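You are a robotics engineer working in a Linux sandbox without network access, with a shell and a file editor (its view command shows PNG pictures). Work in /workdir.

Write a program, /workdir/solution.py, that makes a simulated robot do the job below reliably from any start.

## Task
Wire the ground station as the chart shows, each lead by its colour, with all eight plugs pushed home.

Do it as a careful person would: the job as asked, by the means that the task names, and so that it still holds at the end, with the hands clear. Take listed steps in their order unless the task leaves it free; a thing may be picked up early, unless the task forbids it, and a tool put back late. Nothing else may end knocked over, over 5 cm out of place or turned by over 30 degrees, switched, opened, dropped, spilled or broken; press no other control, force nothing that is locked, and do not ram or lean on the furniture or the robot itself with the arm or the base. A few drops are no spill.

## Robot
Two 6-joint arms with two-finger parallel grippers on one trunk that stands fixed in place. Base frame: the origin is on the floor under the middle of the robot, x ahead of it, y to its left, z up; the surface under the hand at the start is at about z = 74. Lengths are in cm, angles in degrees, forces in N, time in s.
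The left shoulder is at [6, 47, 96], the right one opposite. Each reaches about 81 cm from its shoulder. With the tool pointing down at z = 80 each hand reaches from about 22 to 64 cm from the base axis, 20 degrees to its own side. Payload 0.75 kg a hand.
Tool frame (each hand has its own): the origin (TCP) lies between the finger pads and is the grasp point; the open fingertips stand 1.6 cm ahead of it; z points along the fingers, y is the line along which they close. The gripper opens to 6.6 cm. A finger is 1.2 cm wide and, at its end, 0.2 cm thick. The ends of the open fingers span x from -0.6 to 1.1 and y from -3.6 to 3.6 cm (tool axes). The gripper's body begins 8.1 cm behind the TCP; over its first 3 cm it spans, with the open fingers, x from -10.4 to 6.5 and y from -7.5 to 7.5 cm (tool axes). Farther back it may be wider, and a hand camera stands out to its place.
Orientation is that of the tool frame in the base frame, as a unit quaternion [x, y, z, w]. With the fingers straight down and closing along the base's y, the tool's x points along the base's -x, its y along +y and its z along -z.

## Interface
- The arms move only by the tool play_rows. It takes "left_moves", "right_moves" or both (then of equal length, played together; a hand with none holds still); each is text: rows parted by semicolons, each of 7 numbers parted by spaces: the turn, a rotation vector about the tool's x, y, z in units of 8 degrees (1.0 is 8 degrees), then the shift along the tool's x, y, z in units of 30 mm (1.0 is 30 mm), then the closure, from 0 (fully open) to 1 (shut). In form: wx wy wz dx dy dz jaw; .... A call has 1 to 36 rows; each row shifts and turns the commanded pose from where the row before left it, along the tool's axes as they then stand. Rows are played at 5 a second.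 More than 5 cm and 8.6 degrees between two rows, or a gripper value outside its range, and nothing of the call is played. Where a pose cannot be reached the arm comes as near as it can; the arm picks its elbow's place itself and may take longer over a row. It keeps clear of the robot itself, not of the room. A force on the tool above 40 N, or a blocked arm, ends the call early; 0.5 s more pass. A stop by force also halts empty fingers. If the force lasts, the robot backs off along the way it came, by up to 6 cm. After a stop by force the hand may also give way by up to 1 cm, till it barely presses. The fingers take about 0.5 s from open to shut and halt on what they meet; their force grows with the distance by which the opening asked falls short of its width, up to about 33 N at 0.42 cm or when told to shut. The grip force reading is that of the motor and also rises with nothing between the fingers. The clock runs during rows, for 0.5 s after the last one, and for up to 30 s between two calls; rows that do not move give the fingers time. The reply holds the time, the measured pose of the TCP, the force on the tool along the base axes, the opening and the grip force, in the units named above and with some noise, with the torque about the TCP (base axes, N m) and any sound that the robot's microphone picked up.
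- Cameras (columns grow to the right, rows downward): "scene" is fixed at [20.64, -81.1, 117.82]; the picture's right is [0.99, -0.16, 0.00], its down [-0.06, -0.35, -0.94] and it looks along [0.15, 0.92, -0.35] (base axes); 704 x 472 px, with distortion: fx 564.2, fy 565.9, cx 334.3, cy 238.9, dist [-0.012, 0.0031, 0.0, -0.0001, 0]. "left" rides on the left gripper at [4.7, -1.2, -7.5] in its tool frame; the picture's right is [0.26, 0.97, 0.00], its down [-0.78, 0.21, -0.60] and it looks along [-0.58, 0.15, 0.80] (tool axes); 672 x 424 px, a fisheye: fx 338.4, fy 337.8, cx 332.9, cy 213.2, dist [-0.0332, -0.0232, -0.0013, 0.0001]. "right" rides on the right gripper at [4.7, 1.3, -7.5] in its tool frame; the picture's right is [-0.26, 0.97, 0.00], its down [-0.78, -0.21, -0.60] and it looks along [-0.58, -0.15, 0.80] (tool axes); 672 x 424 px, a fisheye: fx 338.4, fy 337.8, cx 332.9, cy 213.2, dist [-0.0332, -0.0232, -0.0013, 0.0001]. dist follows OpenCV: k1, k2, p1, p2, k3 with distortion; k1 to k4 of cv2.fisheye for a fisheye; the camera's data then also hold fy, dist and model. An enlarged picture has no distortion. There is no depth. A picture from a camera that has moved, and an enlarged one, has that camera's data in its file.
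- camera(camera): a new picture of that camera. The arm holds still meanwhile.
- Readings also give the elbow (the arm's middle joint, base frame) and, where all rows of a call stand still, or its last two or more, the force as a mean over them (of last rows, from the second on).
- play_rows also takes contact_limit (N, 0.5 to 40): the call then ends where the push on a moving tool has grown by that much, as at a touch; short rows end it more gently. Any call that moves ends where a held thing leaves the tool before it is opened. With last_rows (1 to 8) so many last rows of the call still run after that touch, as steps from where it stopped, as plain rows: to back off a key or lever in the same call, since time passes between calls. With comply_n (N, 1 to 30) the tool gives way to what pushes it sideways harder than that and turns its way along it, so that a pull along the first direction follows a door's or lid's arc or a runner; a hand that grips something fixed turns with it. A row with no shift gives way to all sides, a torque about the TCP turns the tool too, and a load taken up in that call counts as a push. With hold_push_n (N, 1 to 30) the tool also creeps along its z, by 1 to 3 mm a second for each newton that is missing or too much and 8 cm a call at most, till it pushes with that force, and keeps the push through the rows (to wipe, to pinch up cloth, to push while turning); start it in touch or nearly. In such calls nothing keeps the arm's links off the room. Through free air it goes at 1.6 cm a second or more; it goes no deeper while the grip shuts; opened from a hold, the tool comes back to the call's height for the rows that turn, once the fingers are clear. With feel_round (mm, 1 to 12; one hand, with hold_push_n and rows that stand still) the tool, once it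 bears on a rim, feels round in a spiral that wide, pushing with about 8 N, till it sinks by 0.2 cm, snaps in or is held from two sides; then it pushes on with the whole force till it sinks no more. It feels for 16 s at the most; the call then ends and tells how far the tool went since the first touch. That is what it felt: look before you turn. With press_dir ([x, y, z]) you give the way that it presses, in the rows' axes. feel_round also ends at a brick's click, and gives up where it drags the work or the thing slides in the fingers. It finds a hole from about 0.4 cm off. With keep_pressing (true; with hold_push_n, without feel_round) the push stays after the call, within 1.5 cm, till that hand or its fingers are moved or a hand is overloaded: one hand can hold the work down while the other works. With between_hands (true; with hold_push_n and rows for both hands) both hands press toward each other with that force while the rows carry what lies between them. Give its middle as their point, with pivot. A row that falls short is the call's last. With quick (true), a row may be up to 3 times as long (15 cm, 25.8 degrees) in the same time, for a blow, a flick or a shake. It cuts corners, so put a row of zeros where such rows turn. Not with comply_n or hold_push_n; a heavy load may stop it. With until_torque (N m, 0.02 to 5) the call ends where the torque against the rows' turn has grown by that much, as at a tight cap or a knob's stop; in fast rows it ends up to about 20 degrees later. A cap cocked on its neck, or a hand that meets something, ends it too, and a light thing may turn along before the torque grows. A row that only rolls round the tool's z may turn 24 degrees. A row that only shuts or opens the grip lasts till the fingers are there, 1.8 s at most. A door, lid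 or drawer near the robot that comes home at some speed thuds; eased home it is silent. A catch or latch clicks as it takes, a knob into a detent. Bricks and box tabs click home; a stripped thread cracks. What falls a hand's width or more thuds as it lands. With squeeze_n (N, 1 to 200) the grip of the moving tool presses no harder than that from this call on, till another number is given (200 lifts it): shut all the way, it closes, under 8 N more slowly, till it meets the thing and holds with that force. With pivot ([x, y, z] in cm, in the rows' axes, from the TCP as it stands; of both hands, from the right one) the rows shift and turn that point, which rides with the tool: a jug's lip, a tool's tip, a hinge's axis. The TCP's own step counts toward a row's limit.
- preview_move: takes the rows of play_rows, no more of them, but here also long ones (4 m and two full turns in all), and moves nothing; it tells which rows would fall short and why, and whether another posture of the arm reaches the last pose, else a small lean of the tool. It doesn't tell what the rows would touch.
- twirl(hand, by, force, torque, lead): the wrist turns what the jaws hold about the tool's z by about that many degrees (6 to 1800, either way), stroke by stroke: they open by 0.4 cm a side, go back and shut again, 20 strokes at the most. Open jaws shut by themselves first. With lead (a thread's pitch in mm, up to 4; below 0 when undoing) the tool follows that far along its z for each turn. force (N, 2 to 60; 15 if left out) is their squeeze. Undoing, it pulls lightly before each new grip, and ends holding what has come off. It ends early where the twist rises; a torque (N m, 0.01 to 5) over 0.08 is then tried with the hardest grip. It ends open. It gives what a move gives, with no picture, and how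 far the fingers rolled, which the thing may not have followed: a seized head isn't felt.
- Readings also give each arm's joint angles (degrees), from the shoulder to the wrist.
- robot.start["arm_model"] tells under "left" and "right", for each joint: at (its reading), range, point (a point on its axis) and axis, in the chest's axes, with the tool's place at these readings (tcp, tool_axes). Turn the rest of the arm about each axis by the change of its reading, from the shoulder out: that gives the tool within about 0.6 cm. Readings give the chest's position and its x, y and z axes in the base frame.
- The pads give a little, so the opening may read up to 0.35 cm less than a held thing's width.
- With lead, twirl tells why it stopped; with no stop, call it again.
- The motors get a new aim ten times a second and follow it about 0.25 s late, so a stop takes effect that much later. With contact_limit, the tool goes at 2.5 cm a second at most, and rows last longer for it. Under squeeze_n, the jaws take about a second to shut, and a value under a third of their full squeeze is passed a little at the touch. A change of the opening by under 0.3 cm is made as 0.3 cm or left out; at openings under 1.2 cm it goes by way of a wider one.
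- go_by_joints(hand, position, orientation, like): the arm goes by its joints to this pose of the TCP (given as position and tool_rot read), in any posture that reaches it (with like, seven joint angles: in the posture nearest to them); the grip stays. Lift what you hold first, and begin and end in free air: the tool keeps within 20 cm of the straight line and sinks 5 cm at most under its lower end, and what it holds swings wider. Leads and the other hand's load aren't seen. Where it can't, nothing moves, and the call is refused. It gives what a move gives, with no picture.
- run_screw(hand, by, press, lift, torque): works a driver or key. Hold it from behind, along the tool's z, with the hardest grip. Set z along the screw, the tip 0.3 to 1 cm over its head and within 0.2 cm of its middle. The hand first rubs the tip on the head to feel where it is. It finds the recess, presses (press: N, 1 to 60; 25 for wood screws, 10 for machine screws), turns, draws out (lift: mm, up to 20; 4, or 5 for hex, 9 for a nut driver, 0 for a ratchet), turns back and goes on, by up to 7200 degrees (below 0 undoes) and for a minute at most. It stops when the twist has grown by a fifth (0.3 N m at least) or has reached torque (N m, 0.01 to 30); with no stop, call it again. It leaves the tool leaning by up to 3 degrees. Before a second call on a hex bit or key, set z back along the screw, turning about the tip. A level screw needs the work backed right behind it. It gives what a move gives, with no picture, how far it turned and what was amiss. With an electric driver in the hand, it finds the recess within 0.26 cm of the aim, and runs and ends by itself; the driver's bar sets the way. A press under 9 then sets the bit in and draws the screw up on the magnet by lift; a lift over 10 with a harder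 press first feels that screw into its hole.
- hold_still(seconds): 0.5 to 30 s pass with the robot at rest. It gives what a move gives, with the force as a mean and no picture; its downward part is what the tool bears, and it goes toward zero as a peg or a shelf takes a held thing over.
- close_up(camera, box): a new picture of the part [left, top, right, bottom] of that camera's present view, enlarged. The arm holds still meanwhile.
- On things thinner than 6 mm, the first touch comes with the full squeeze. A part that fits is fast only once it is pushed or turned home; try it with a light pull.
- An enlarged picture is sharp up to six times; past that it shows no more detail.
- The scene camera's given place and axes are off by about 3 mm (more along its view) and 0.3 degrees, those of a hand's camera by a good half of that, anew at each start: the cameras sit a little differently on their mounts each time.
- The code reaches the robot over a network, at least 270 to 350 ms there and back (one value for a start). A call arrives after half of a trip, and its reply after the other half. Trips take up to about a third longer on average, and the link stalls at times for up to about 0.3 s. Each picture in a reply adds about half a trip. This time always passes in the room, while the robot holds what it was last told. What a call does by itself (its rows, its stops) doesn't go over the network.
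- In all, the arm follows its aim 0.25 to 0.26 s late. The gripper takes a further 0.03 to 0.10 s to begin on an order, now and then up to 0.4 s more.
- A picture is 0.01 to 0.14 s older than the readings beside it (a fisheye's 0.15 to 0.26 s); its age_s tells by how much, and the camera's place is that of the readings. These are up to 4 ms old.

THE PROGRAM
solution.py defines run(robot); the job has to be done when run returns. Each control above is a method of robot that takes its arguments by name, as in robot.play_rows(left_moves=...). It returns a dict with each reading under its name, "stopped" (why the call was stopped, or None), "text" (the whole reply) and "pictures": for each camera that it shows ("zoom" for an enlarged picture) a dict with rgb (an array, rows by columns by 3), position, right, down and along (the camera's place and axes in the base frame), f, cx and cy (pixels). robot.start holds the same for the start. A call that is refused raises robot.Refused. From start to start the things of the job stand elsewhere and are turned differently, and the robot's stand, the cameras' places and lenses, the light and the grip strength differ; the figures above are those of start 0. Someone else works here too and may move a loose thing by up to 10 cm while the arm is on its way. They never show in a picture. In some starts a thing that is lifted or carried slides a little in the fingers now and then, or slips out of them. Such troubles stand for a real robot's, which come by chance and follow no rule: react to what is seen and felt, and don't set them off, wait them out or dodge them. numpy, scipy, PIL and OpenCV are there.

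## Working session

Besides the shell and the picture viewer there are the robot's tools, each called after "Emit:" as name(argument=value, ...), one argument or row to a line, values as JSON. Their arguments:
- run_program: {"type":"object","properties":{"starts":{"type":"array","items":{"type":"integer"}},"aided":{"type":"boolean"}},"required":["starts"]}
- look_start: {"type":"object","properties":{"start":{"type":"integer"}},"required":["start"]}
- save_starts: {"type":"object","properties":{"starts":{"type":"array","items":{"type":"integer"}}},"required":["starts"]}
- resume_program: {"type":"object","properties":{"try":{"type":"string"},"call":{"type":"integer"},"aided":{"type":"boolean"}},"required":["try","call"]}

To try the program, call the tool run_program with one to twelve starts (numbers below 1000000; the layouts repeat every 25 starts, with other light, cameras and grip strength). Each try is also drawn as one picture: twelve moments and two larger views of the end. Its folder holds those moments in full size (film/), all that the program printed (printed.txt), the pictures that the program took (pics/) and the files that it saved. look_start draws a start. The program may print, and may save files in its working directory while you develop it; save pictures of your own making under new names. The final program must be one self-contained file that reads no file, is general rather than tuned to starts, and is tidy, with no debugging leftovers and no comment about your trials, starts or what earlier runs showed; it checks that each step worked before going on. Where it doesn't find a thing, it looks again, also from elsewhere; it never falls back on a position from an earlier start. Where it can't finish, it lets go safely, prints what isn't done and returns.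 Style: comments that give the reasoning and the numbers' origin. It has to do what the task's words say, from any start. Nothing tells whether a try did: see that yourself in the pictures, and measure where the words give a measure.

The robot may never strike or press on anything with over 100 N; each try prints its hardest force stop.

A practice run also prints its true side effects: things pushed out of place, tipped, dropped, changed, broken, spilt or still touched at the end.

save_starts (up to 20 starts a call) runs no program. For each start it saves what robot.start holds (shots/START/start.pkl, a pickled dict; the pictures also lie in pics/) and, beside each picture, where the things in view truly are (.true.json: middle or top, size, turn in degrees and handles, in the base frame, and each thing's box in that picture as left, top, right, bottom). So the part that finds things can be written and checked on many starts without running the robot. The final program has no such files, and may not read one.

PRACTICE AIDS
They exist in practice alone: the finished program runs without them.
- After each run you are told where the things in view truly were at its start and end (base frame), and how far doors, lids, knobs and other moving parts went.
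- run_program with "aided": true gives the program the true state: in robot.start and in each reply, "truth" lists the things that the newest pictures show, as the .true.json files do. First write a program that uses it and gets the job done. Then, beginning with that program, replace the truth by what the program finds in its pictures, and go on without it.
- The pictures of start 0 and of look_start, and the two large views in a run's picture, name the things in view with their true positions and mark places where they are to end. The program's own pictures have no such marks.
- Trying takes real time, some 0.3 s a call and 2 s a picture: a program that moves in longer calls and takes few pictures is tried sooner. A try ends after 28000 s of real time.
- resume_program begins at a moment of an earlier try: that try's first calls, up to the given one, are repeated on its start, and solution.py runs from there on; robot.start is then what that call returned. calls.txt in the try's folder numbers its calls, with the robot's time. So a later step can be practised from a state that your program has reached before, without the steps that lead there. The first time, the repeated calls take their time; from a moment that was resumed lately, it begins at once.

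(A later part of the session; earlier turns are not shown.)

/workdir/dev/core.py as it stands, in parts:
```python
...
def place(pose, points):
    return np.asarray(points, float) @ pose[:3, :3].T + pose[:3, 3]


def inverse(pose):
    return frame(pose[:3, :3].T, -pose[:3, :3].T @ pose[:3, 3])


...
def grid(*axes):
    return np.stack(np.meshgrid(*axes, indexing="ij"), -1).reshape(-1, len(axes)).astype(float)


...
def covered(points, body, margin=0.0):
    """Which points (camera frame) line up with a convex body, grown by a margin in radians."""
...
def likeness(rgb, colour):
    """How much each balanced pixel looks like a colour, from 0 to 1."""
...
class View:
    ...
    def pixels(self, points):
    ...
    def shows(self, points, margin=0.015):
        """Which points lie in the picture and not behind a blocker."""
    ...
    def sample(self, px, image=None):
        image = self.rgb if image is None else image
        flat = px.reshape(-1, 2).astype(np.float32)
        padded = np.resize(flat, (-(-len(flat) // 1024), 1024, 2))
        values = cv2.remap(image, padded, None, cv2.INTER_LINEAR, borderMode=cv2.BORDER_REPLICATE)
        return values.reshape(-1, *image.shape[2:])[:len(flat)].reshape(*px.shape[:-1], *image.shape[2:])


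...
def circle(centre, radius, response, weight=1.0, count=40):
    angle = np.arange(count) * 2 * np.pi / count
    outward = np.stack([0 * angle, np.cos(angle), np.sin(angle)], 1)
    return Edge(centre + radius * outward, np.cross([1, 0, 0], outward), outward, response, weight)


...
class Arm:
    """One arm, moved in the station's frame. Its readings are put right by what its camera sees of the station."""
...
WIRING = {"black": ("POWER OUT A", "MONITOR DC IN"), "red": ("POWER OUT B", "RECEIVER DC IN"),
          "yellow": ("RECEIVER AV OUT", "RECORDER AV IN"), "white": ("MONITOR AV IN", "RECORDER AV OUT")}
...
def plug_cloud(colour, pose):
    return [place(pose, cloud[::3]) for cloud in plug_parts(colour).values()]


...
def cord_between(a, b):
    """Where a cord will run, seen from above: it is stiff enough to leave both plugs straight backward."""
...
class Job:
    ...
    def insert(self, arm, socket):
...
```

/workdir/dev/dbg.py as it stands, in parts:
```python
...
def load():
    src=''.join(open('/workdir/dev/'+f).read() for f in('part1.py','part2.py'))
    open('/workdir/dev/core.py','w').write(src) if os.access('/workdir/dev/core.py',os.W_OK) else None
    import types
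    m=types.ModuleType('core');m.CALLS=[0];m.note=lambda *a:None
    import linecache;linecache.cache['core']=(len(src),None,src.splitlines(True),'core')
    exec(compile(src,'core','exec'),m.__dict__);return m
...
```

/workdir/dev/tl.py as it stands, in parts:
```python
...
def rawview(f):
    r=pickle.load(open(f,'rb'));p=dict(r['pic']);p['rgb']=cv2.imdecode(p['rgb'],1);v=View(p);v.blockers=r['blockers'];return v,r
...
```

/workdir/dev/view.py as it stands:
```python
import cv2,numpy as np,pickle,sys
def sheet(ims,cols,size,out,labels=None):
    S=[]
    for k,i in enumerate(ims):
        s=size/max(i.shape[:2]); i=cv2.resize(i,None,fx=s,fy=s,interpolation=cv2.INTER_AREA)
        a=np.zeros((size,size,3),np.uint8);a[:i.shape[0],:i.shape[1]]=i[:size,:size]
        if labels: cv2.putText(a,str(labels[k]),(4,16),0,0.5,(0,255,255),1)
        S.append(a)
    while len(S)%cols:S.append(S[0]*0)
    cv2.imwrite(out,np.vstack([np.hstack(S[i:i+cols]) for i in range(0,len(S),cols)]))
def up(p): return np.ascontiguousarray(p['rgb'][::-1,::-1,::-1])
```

View /workdir/runs/015_start0/film.png

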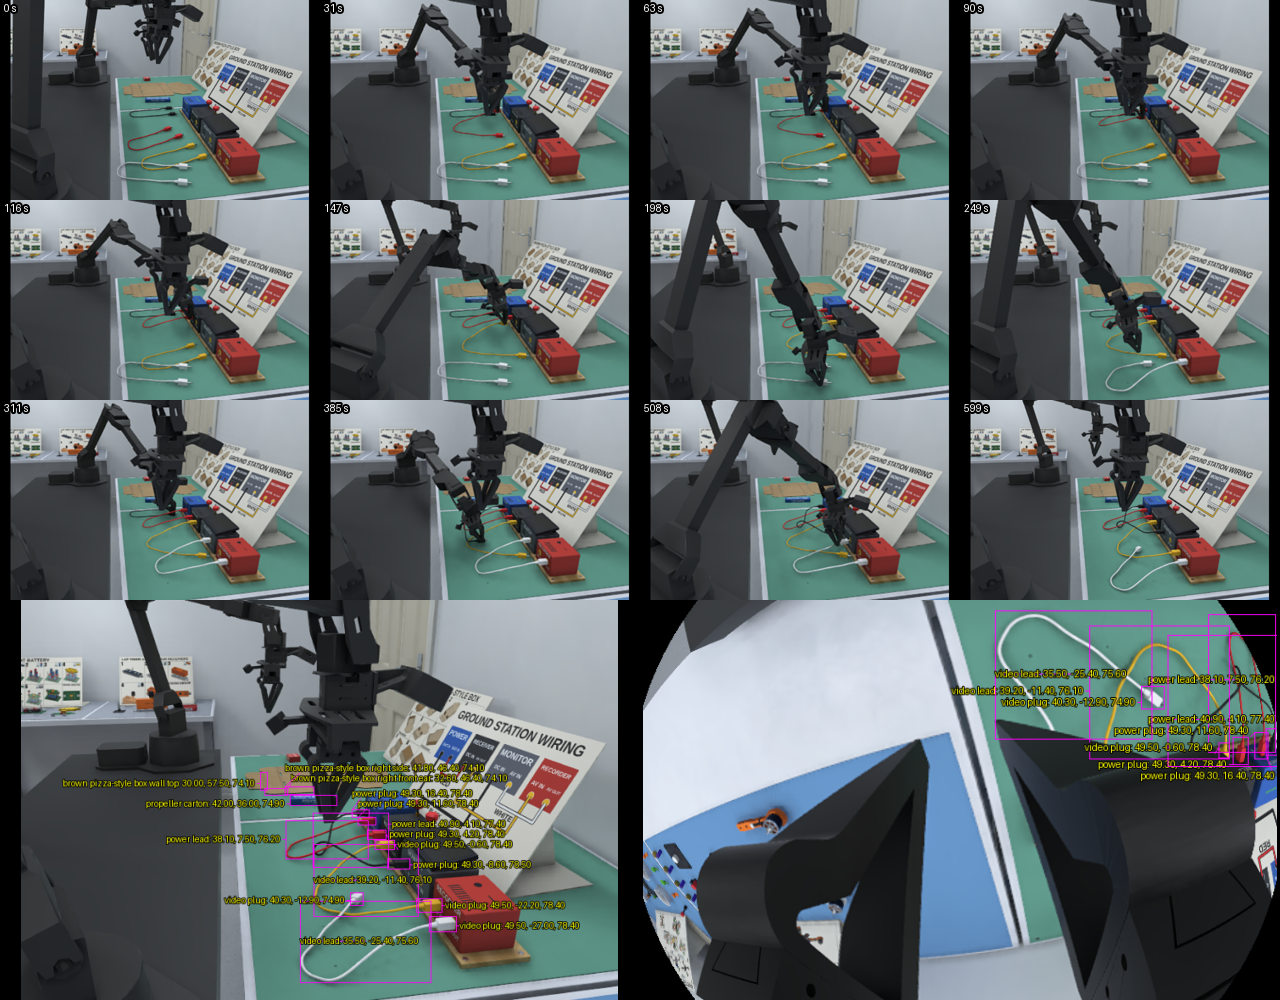

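```bash
cd /workdir; rm -f pics/a.png; cat dev/ov.py; ls runs/015_start0/ov | tr '\n' ' '; sed -n '/^\[241\]/,/^\[262\]/p' runs/015_start0/log.txt | cut -c1-220; python dev/ov.py 015_start0 241 290
```

```text
import sys,glob,os;sys.path.insert(0,'/workdir/dev')
from view import *
d=glob.glob('/workdir/runs/'+sys.argv[1]+'*')[0];lo,hi=int(sys.argv[2]),int(sys.argv[3]);size=int(sys.argv[4]) if len(sys.argv)>4 else 330
fs=[f for f in sorted(glob.glob(d+'/ov/*.jpg')) if lo<=int(os.path.basename(f)[:-4])<=hi]
sheet([cv2.imread(f) for f in fs],min(len(fs),max(1,1400//size)),size,'/workdir/pics/a.png',[os.path.basename(f)[:-4] for f in fs])
003.jpg 006.jpg 008.jpg 013.jpg 014.jpg 016.jpg 034.jpg 037.jpg 039.jpg 041.jpg 046.jpg 047.jpg 049.jpg 065.jpg 069.jpg 071.jpg 076.jpg 077.jpg 079.jpg 094.jpg 097.jpg 099.jpg 101.jpg 103.jpg 108.jpg 109.jpg 111.jpg 129.jpg 132.jpg 134.jpg 136.jpg 141.jpg 142.jpg 144.jpg 160.jpg 164.jpg 166.jpg 171.jpg 172.jpg 174.jpg 176.jpg 193.jpg 196.jpg 198.jpg 200.jpg 210.jpg 213.jpg 215.jpg 220.jpg 221.jpg 223.jpg 240.jpg 243.jpg 245.jpg 252.jpg 254.jpg 256.jpg 262.jpg 264.jpg 266.jpg 272.jpg 274.jpg 276.jpg 282.jpg 284.jpg 286.jpg 291.jpg 292.jpg 294.jpg 313.jpg [241] steps [(33.8, 'yellow', -12, 'r', 25, [-19.0, -9.0]), (33.9, 'yellow', -12, 'r', 25, [-17.0, -9.0]), (34.0, 'yellow', -12, 'r', 25, 'RECORDER AV IN')]
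[241] ===== yellow right 25 [-19.  -9.]
[243] orient ok [49.    1.   39.    0.98] [ 0.02 -0.01 -0.02 -0.04  0.05  0.03] 0.2 sd [0.03 0.03 0.03 0.12 0.19 0.14]
[243] loose yellow(-3,-12,-24:1.19)
[245] plug [(88, 109), (17, 17), (19, 21)] [ 0.14  0.05 -0.1   0.21 -1.02  1.87]
[246] down [-20.8 -10.1  25.5] [ 0.67  0.74 -1.59]
[247] width 0.0
[247] FAILED the fingers did not close on the plug alone
[252] orient ok [40.    1.   48.    0.96] [-0.04 -0.01 -0.01 -0.06  0.1   0.03] 0.4 sd [0.08 0.06 0.09 0.14 0.18 0.1 ]
[252] loose yellow(-3,-12,-27:0.73)
[252] steps [(34.0, 'yellow', -12, 'r', 25, 'RECORDER AV IN'), (34.2, 'yellow', -12, 'r', 15, [-9.0, -15.0]), (34.3, 'yellow', -12, 'r', 15, [-11.0, -13.5])]
[252] ===== yellow right 25 RECORDER AV IN
[254] orient ok [49.    1.   35.    0.95] [ 0.02 -0.    0.01  0.04  0.03 -0.03] 0.2 sd [0.03 0.03 0.03 0.12 0.17 0.14]
[254] loose yellow(-3,-12,-30:0.92)
[256] plug [(86, 108), (17, 17), (15, 21)] [ 0.13  0.07 -0.08  0.43 -1.11  2.1 ]
[257] TEXT heard: pop | stopped in row 10 (right hand): the force on the tool passed its limit at 96 N (the readings are from after the stop); the commanded pose is now the measured one
[257] FAILED stopped in row 10 (right hand): the force on the tool passed its limit at 96 N (the readings are from after the stop); the commanded pose is now the measured one
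[262] orient ok [40.    1.   45.    0.96] [-0.   -0.01 -0.01 -0.03  0.03 -0.04] 0.2 sd [0.08 0.06 0.08 0.14 0.17 0.09]
```

View /workdir/pics/a.png

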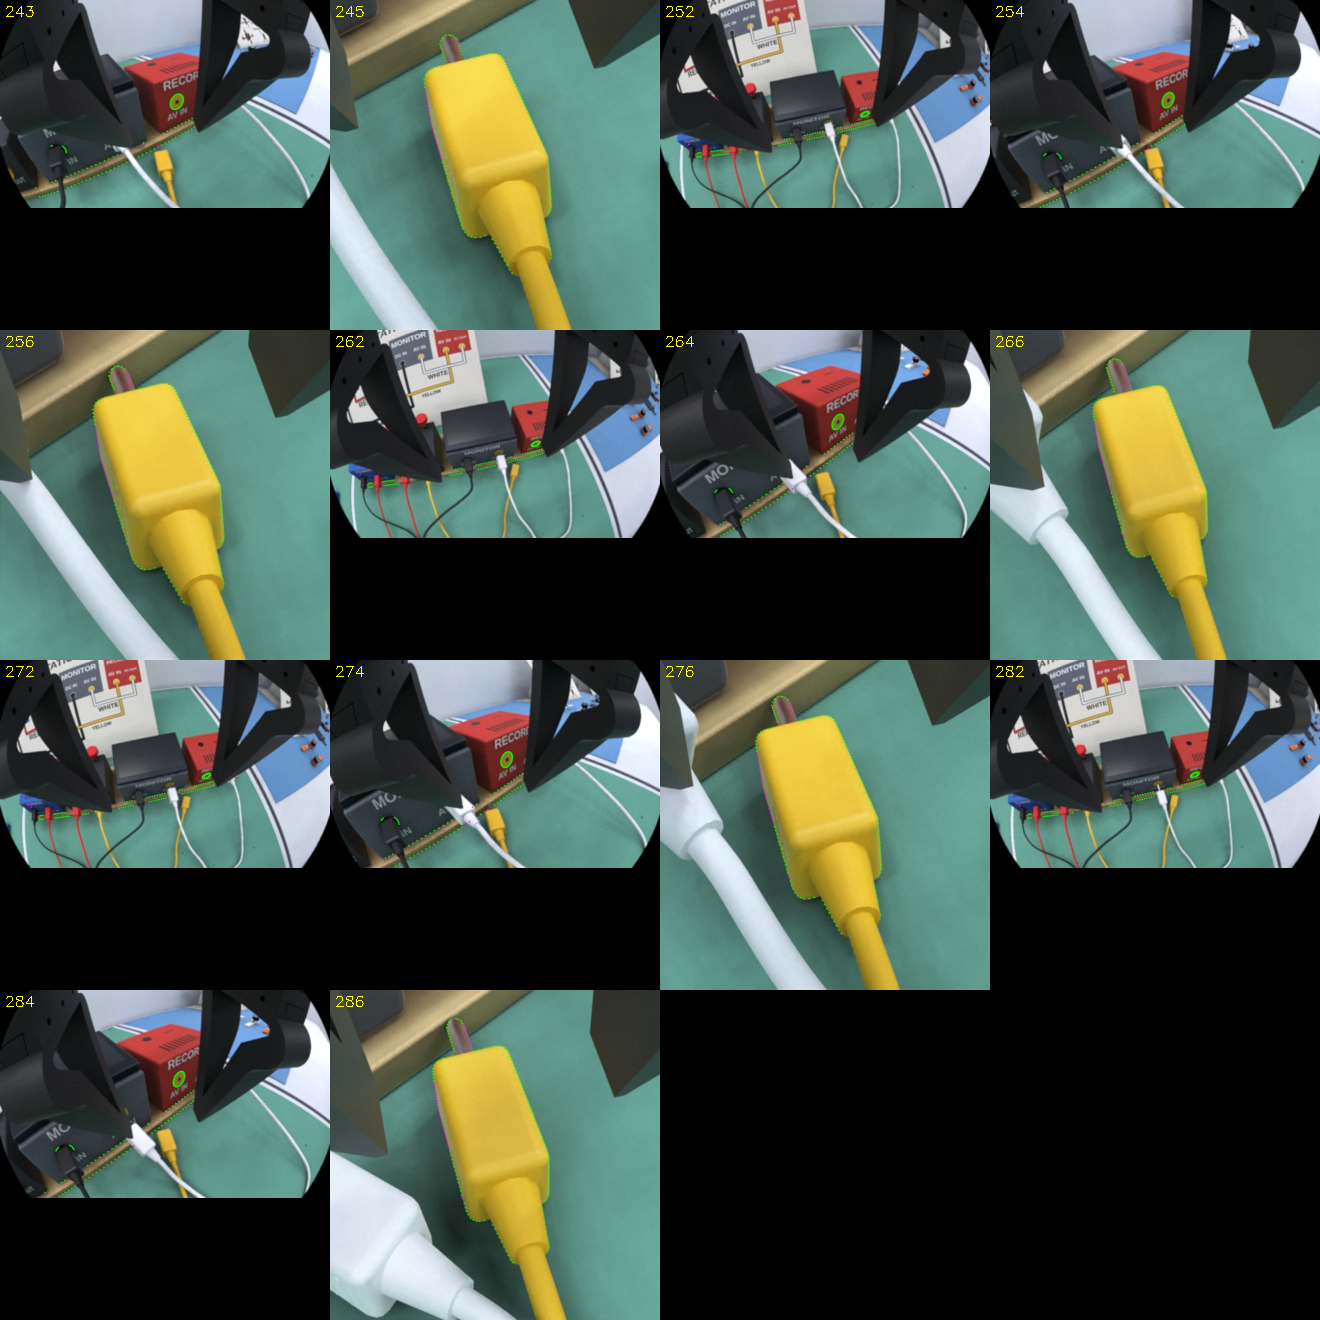

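View /workdir/runs/015_start1/film.png

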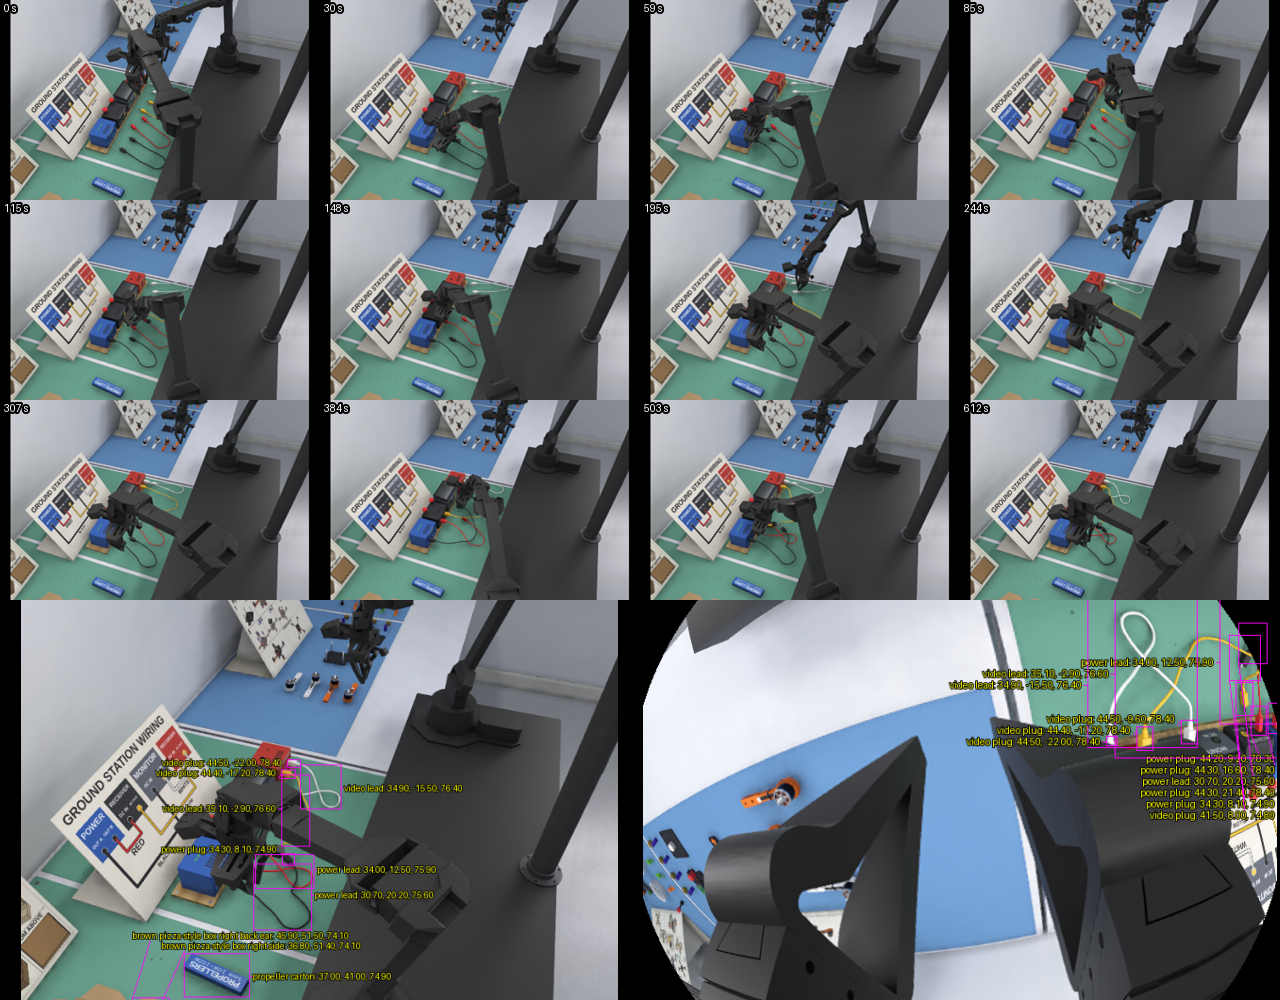

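```bash
cd /workdir; rm -f pics/a.png; sed -n '/^\[220\]/,/^\[238\]/p' runs/015_start1/log.txt | cut -c1-220; python dev/ov.py 015_start1 189 240 460; ls runs/015_start1/film | head -20
```

```text
[220] steps [(-2.0, 'red', 2, 'l', 25, 'POWER OUT B'), (-1.5, 'red', 2, 'l', 15, 'POWER OUT B'), (1.0, 'red', 2, 'l', 35, 'POWER OUT B')]
[220] ===== red left 25 POWER OUT B
[222] orient ok [20.    1.   50.    0.91] [-0.01 -0.03 -0.   -0.    0.02 -0.09] 0.4 sd [0.08 0.05 0.06 0.1  0.19 0.13]
[222] loose white(-4,-25,27:0.69) red(-9,2,-24:0.95)
[224] plug [(67, 106), (8, 17), (14, 14)] [ 0.08  0.1  -0.23  0.15  1.44  2.07]
[225] down [-4.6  7.8  6. ] [-0.57  0.04  0.03]
[226] TEXT heard: thud, thud
[226] width 1.28
[228] TEXT heard: pop | stopped in row 13 (left hand): the force on the tool passed its limit at 40 N (the readings are from after the stop); the commanded pose is now the measured one
[228] FAILED stopped in row 13 (left hand): the force on the tool passed its limit at 40 N (the readings are from after the stop); the commanded pose is now the measured one
[232] TEXT heard: pop
[236] orient ok [40.  1. 48.  1.] [-0.02 -0.04  0.01 -0.1   0.03 -0.02] 0.6 sd [0.09 0.06 0.1  0.13 0.19 0.09]
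[236] loose white(-4,-25,27:0.69) red(-8,14,39:0.96)
[236] steps [(1.0, 'red', 14, 'l', 15, 'POWER OUT B'), (2.2, 'red', 14, 'l', 35, 'POWER OUT B'), (2.4, 'red', 14, 'l', 25, 'POWER OUT B')]
[236] ===== red left 15 POWER OUT B
[238] orient ok [47.  1. 41.  1.] [ 0.01 -0.03 -0.04  0.05  0.07 -0.05] 0.7 sd [0.04 0.03 0.04 0.12 0.18 0.12]
00_0s.png
01_30s.png
02_59s.png
03_85s.png
04_115s.png
05_148s.png
06_195s.png
07_244s.png
08_307s.png
09_384s.png
10_503s.png
11_612s.png
```

View /workdir/pics/a.png

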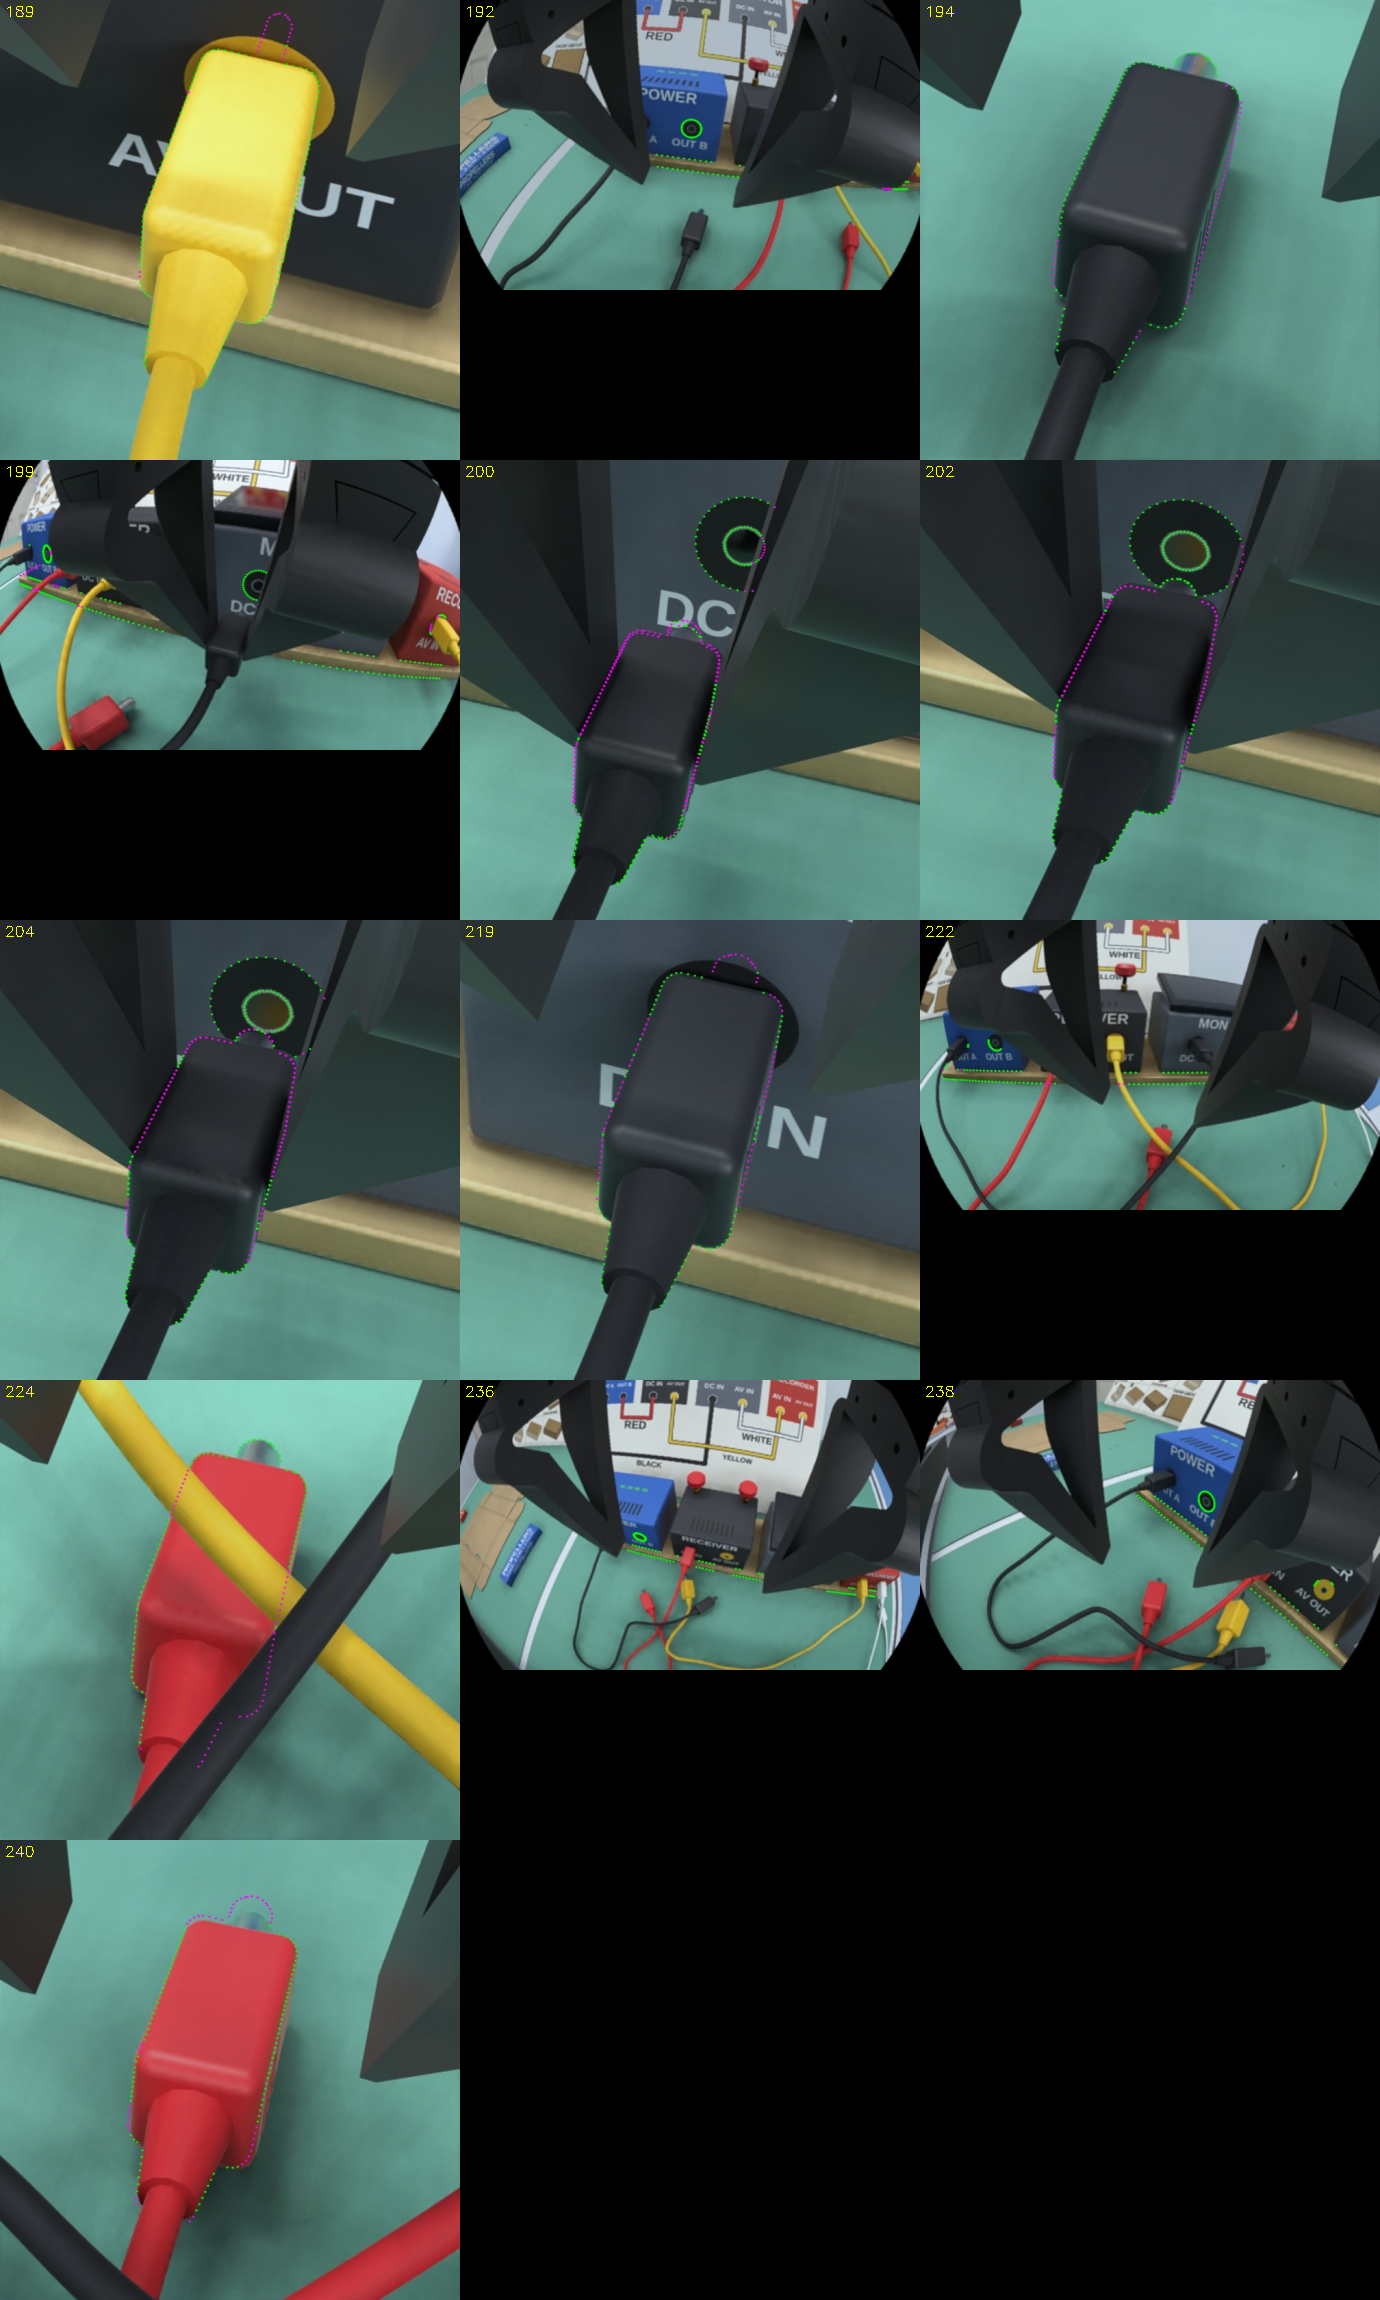

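```bash
cd /workdir; grep -h "down" runs/015_*/log.txt | cut -c1-80; for s in 9 6; do echo "--- $s"; grep -E "=====|FAILED|RETRY|AGAIN|gap|END|NO STEP|Error|thud|pop" runs/015_start$s/log.txt | cut -c1-130; done; cat dev/tl.py; cat dev/view.py
```

```text
[9] down [-5.8  9.7  4.2] [ 0.1  -0.07 -0.09]
[42] down [-8.4 11.3  3.3] [ 0.09 -0.09  0.2 ]
[72] down [-6.2 -5.7  3.1] [-0.05  0.1   0.06]
[104] down [-4.9 -3.   2.6] [-0.05  0.17  0.1 ]
[137] down [-4.7 -4.   3.9] [-0.07  0.11  0.15]
[167] down [-6.8  5.1  4.8] [0.02 0.   0.  ]
[201] down [-5.7  2.1  4.7] [ 0.01 -0.02  0.22]
[216] down [-2.3 -3.5  3.8] [-0.01  0.01  0.15]
[246] down [-20.8 -10.1  25.5] [ 0.67  0.74 -1.59]
[287] down [-7.6 -6.   3.4] [ 0.01 -0.01  0.17]
[14] down [-4.2  3.7  3.6] [-0.03  0.02  0.19]
[58] down [-4.9  6.8  3.1] [-0.06 -0.12  0.12]
[99] down [-9.1 -8.1 10.3] [ 0.09 -0.05 -0.15]
[132] down [ -9.1 -11.1  10.7] [ 0.08 -0.01 -0.18]
[165] down [-7.8 15.3  4.1] [ 0.11 -0.1   0.11]
[195] down [-3.4  4.1  4.5] [-0.01 -0.03  0.13]
[225] down [-4.6  7.8  6. ] [-0.57  0.04  0.03]
[241] down [-0.5 -0.4  3.3] [ 0.   -0.18 -0.12]
[271] down [-12.9  -6.9  11.9] [-0.07 -0.03 -0.12]
[285] down [-2.1 -6.1  3.3] [0.05 0.01 0.1 ]
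[18] down [-6.4 -5.5  3.1] [0.03 0.08 0.17]
[60] down [1.5 0.3 3.6] [ 0.09 -0.    0.1 ]
[104] down [-6.4  5.1  4.9] [-0.02  0.09  0.1 ]
[149] down [-7.9  8.2  8.4] [0.05 0.04 0.02]
[191] down [-7.9  8.3  6. ] [-0.12 -0.11  0.06]
[223] down [ -8.4 -14.1   3.2] [0.05 0.05 0.1 ]
[254] down [-9.7  8.1  7.4] [ 0.08 -0.02  0.  ]
[285] down [-12.1   6.1   7.5] [ 0.04 -0.07 -0.  ]
[11] down [-7.7 11.7  5.6] [ 0.19 -0.11  0.03]
[42] down [-8.3 14.2  3.1] [0.09 0.01 0.18]
[75] down [-0.9  0.5  5.7] [ 0.1   0.06 -0.06]
[106] down [-6.4 -9.1  5.6] [ 0.13  0.06 -0.03]
[135] down [-12.1  -9.5  15.4] [ 0.38 -0.21 -0.08]
[167] down [-5.  -3.7  3.9] [ 0.06  0.14 -0.03]
[199] down [-9.1 -2.6 10. ] [ 0.23  0.02 -0.01]
[234] down [-7.8 -1.6 10.4] [ 0.05  0.1  -0.  ]
--- 9
[5] ===== black left 25 POWER OUT A
[34] gap POWER OUT A 0.04 0.62
[37] ===== red left 25 POWER OUT B
[49] AGAIN [-0.08 -2.31 -0.65]
[66] gap POWER OUT B -0.07 0.98
[70] ===== black right 25 MONITOR DC IN
[100] gap MONITOR DC IN -0.03 0.61
[101] ===== red right 25 RECEIVER DC IN
[129] gap RECEIVER DC IN 0.02 0.97
[130] ===== yellow right 15 RECEIVER AV OUT
[159] gap RECEIVER AV OUT -0.01 0.97
[162] ===== yellow right 15 RECORDER AV IN
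[193] gap RECORDER AV IN -0.09 0.97
[194] ===== white right 15 MONITOR AV IN
[224] gap MONITOR AV IN 0.03 0.98
[229] ===== white right 15 RECORDER AV OUT
[241] AGAIN [ 0.09 -2.85  0.45]
[262] gap RECORDER AV OUT -0.01 0.98
[265] END 8
--- 6
[13] ===== white right 25 MONITOR AV IN
[42] gap MONITOR AV IN -0.02 0.99
[54] ===== white right 25 RECORDER AV OUT
[85] gap RECORDER AV OUT -0.06 0.98
[98] ===== black left 15 POWER OUT A
[111] AGAIN [-0.39 -2.35 -0.4 ]
[131] gap POWER OUT A -0.06 0.64
[144] ===== black left 25 MONITOR DC IN
[156] AGAIN [-0.27 -1.55 -0.25]
[173] gap MONITOR DC IN -0.02 0.5
[186] ===== yellow left 25 RECEIVER AV OUT
[214] gap RECEIVER AV OUT -0.03 0.98
[217] ===== yellow right 25 RECORDER AV IN
[247] gap RECORDER AV IN -0.08 0.98
[248] ===== red left 25 RECEIVER DC IN
[277] gap RECEIVER DC IN -0.0 0.97
[280] ===== red left 15 POWER OUT B
[310] gap POWER OUT B -0.04 0.74
[313] END 8
import sys,pickle,glob,time;sys.path.insert(0,'/workdir/dev')
import numpy as np,cv2
from view import sheet,up
import core
from core import *
np.set_printoptions(precision=2,suppress=True,linewidth=220)
def tool_of(r,h): return frame(Rotation.from_quat(r[h+'_tool_rot']).as_matrix(),r[h+'_position'])
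def mkview(p):
    h=p['hand'];C=pose_of_camera(p);T=inverse(C)@tool_of(p['read'],h);w=p['read'][h+'_width']
    return View(p,[place(T,(FINGER+[0,w/2,0])*[1,s,1]) for s in(1,-1)]),C,T
def rv(P): return Rotation.from_matrix(P[:3,:3]).as_rotvec(degrees=True)
def rawview(f):
    r=pickle.load(open(f,'rb'));p=dict(r['pic']);p['rgb']=cv2.imdecode(p['rgb'],1);v=View(p);v.blockers=r['blockers'];return v,r
from dbg import overlay
import cv2,numpy as np,pickle,sys
def sheet(ims,cols,size,out,labels=None):
    S=[]
    for k,i in enumerate(ims):
        s=size/max(i.shape[:2]); i=cv2.resize(i,None,fx=s,fy=s,interpolation=cv2.INTER_AREA)
        a=np.zeros((size,size,3),np.uint8);a[:i.shape[0],:i.shape[1]]=i[:size,:size]
        if labels: cv2.putText(a,str(labels[k]),(4,16),0,0.5,(0,255,255),1)
        S.append(a)
    while len(S)%cols:S.append(S[0]*0)
    cv2.imwrite(out,np.vstack([np.hstack(S[i:i+cols]) for i in range(0,len(S),cols)]))
def up(p): return np.ascontiguousarray(p['rgb'][::-1,::-1,::-1])
```

```bash
cd /workdir; cat > dev/re_cords.py <<'E'
# replay a run offline with the old code and dump (view, camera, seated, loose) after each spot_plugs
import sys,os,pickle;sys.path.insert(0,'/workdir/dev')
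import dbg,numpy as np,cv2
run=sys.argv[1];os.makedirs('/tmp/re_'+run,exist_ok=True);os.chdir('/tmp/re_'+run)
class R:
    class Refused(Exception):pass
out=[]
def entry(m,spy):
    sp=m.Job.spot_plugs;lk=m.Arm.look;last=[None]
    def look(a,*x,**k):last[0]=lk(a,*x,**k);return last[0]
    m.Arm.look=look
    def sp2(job,arm):
        sp(job,arm);v=last[0]
        out.append(dict(n=m.CALLS[0],camera=arm.camera,seated=dict(job.seated),loose=[(p.colour,p.pose) for p in job.loose]))
    m.Job.spot_plugs=sp2
    m.run(spy)
dbg.run(R(),entry,keep=False,replay=(run,10**6))
pickle.dump(out,open(f'/workdir/runs/{run}/states.pkl','wb'))
E
for s in 0 1; do python dev/re_cords.py 015_start$s & done; wait; for s in 6 9; do python dev/re_cords.py 015_start$s & done; wait
cat > dev/t_cord.py <<'E'
from tl import *
import sys
ims=[];lab=[]
for run,ns in (('015_start0',[37,97,132,196,252,282]),('015_start1',[89,127,159]),('015_start6',range(170,290)),('015_start9',range(120,230))):
    for st in pickle.load(open(f'/workdir/runs/{run}/states.pkl','rb')):
        if st['n'] not in ns or st['camera'][2,3]<25:continue
        v,r=rawview(f'/workdir/runs/{run}/raw/{st["n"]:03d}.pkl');im=np.clip(v.rgb[...,::-1],0,255).astype(np.uint8).copy()
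        for c,socks in WIRING.items():
            ends=[st['seated'][s] for s in socks if s in st['seated']]
            if not ends:continue
            both=len(ends)==2
            ends+=[p for k,p in st['loose'] if k==c]
            if len(ends)<2:continue
            pts=cord_between(*ends[:2]);s=np.concatenate([[0],np.cumsum(np.linalg.norm(np.diff(pts,axis=0),axis=1))])
            d=np.minimum(s,s[-1]-s) if both else s
            z=0.2+4.2*np.cos(np.clip(d/18,0,1)*np.pi/2)**2
            for p in v.pixels(place(inverse(st['camera']),np.c_[pts,z])):cv2.circle(im,tuple(p.astype(int)),2,(255,0,255),-1)
        ims.append(np.ascontiguousarray(im[::-1,::-1]));lab.append(f'{run} {st["n"]}')
ims=ims[:15];print(len(lab))
while len(ims)%3:ims.append(ims[0]*0)
for i,l in zip(ims,lab):cv2.putText(i,l,(4,16),0,0.5,(0,255,255),1)
cv2.imwrite('/workdir/pics/a.png',np.vstack([np.hstack([i[110:,40:-40] for i in ims[k:k+3]]) for k in range(0,len(ims),3)]))
E
rm -f pics/a.png; cd dev; python t_cord.py
```

```text
19
```

View /workdir/pics/a.png

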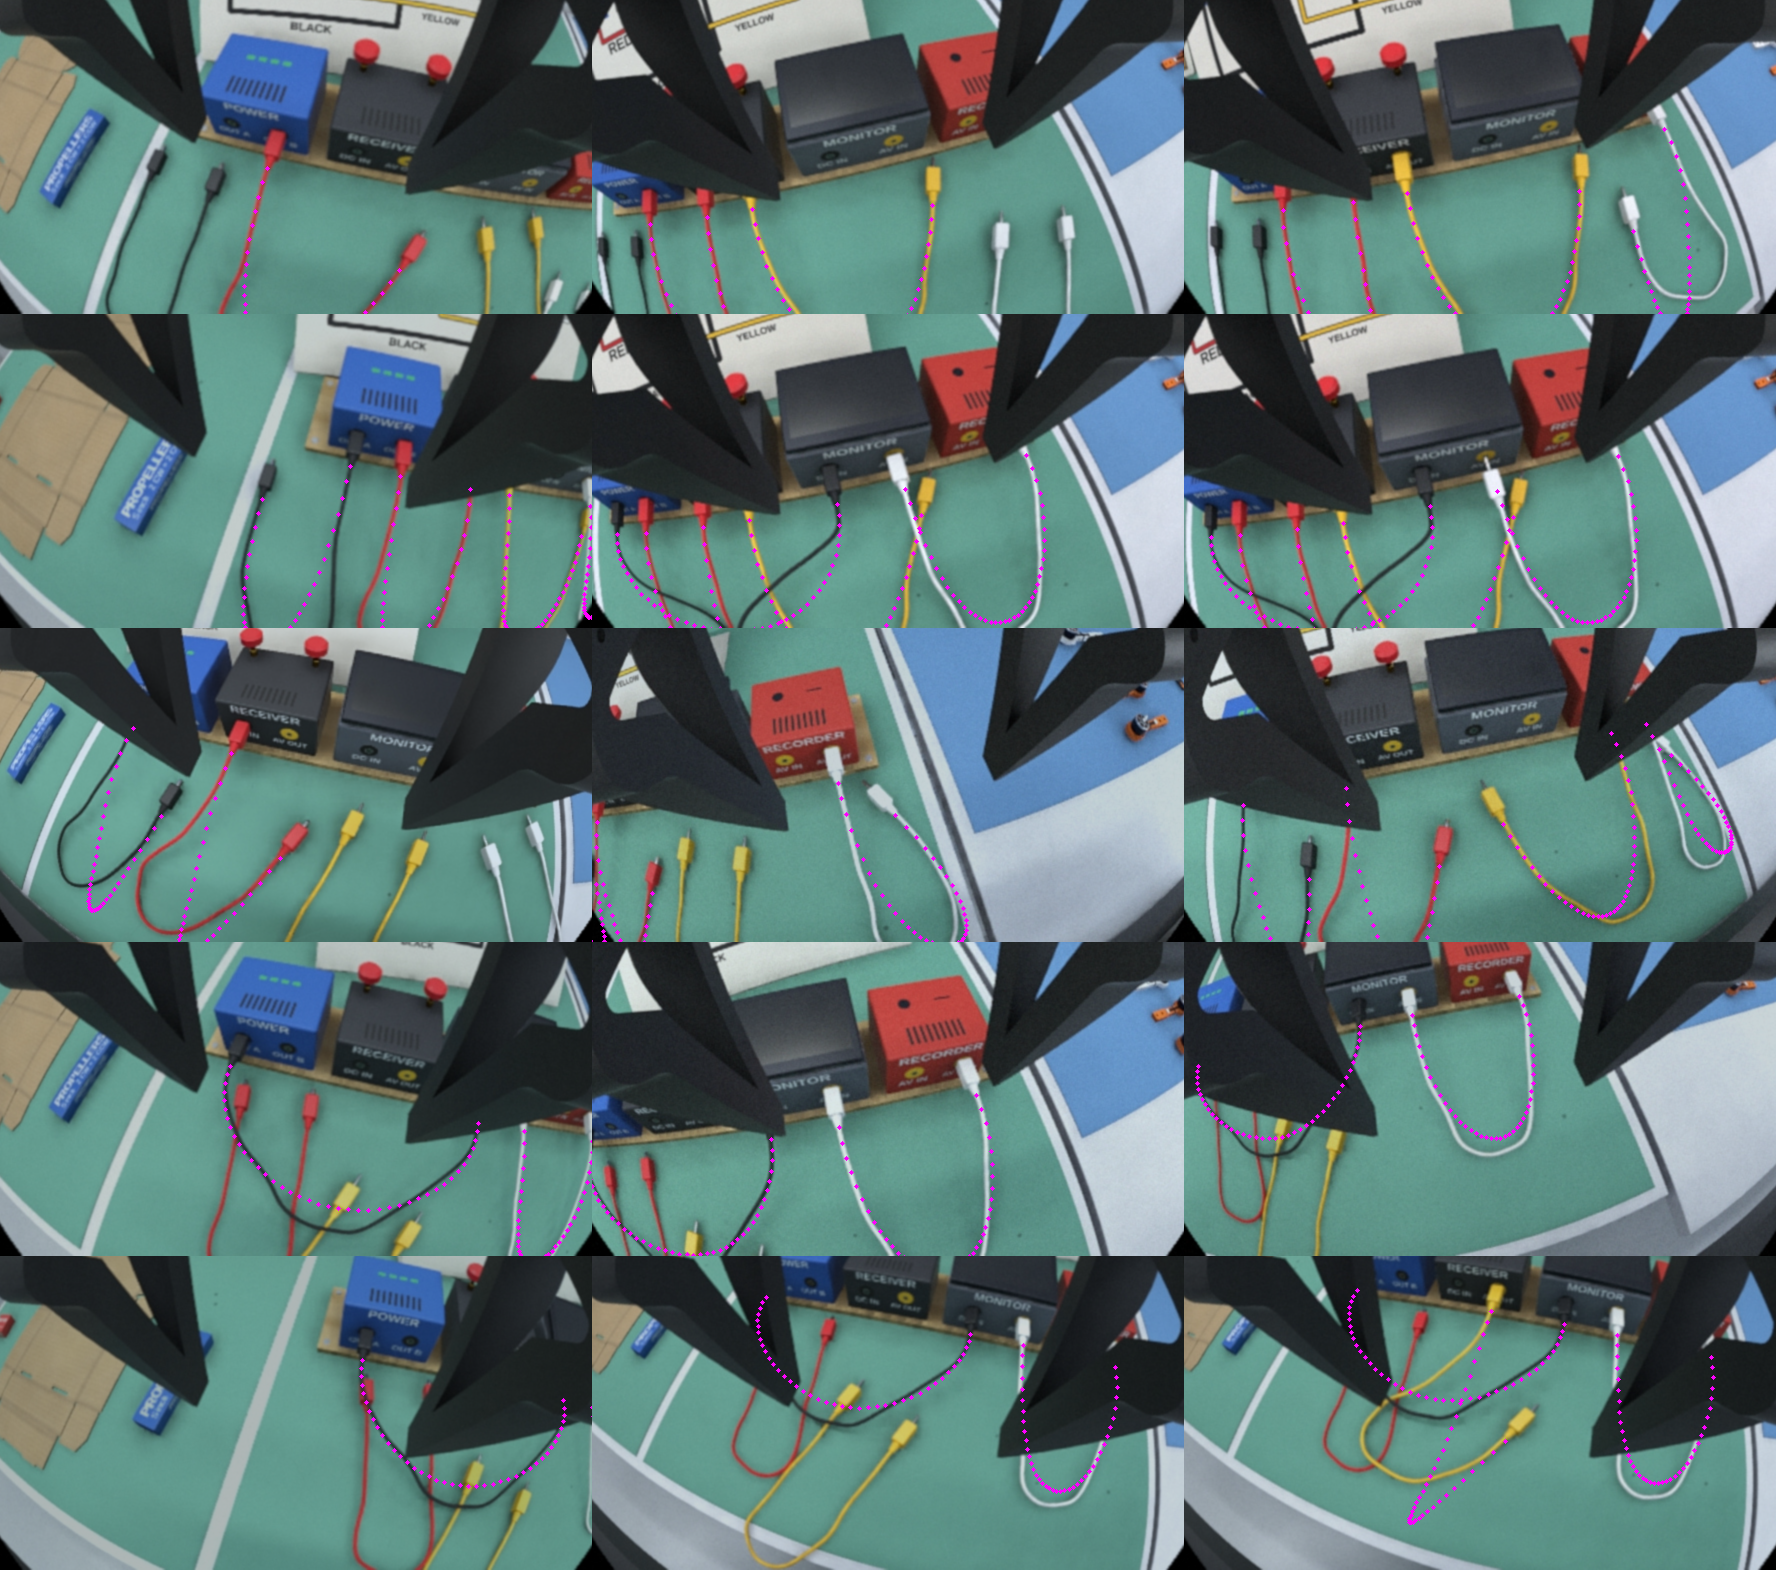

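```bash
cd /workdir/dev; cat > t_snag.py <<'E'
from tl import *
rows=[]
for f in sorted(glob.glob('/workdir/runs/015*/raw/*.pkl')):
    r=pickle.load(open(f,'rb'))
    for fit in r['fits']:
        if fit['caller']=='plug grasp':
            v,r=rawview(f);pose=fit['pose'];c=fit['colour']
            pts=place(pose,grid(np.arange(-2.3,1.4,0.1),np.arange(-2,2.01,0.1),[0.7]))
            ok=v.shows(pts)
            for b in plug_cloud(c,pose):ok&=~covered(pts,b,0.012)
            ok&=place(r['camera'],pts)[:,0]<-1.2
            rgb=v.sample(v.pixels(pts[ok]))
            a={k:round(float((likeness(rgb,k)>0.5).sum()*0.01),2) for k in WIRING}
            if max(a.values())>0.02:print(f[14:],c,ok.sum(),a);rows.append((f,v,pts[ok]))
ims=[]
for f,v,p in rows[:16]:
    im=np.clip(v.rgb[...,::-1],0,255).astype(np.uint8).copy()
    for q in v.pixels(p):cv2.circle(im,tuple(q.astype(int)),1,(255,0,255),-1)
    ims.append(im[::-1,::-1])
sheet(ims,4,330,'/workdir/pics/a.png',[f[18:] for f,_,_ in rows])
E
rm -f ../pics/a.png; python t_snag.py
```

```text
015_start0/raw/200.pkl black 752 {'black': 0.0, 'red': 0.0, 'yellow': 0.0, 'white': 3.61}
015_start0/raw/215.pkl black 692 {'black': 0.04, 'red': 0.0, 'yellow': 1.1, 'white': 0.0}
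015_start0/raw/245.pkl yellow 791 {'black': 0.09, 'red': 0.0, 'yellow': 0.0, 'white': 0.12}
015_start0/raw/256.pkl yellow 724 {'black': 0.29, 'red': 0.0, 'yellow': 0.0, 'white': 0.9}
015_start0/raw/266.pkl yellow 727 {'black': 0.12, 'red': 0.0, 'yellow': 0.0, 'white': 0.85}
015_start0/raw/276.pkl yellow 771 {'black': 0.24, 'red': 0.0, 'yellow': 0.0, 'white': 1.17}
015_start0/raw/286.pkl yellow 731 {'black': 0.41, 'red': 0.0, 'yellow': 0.0, 'white': 0.89}
015_start1/raw/224.pkl red 793 {'black': 1.04, 'red': 0.0, 'yellow': 1.13, 'white': 0.0}
015_start6/raw/103.pkl black 734 {'black': 0.03, 'red': 0.5, 'yellow': 0.0, 'white': 0.03}
015_start6/raw/148.pkl black 783 {'black': 0.1, 'red': 0.47, 'yellow': 0.0, 'white': 0.01}
015_start6/raw/284.pkl red 763 {'black': 1.96, 'red': 0.0, 'yellow': 0.0, 'white': 0.0}
015_start9/raw/074.pkl black 788 {'black': 0.17, 'red': 1.08, 'yellow': 0.0, 'white': 0.0}
```

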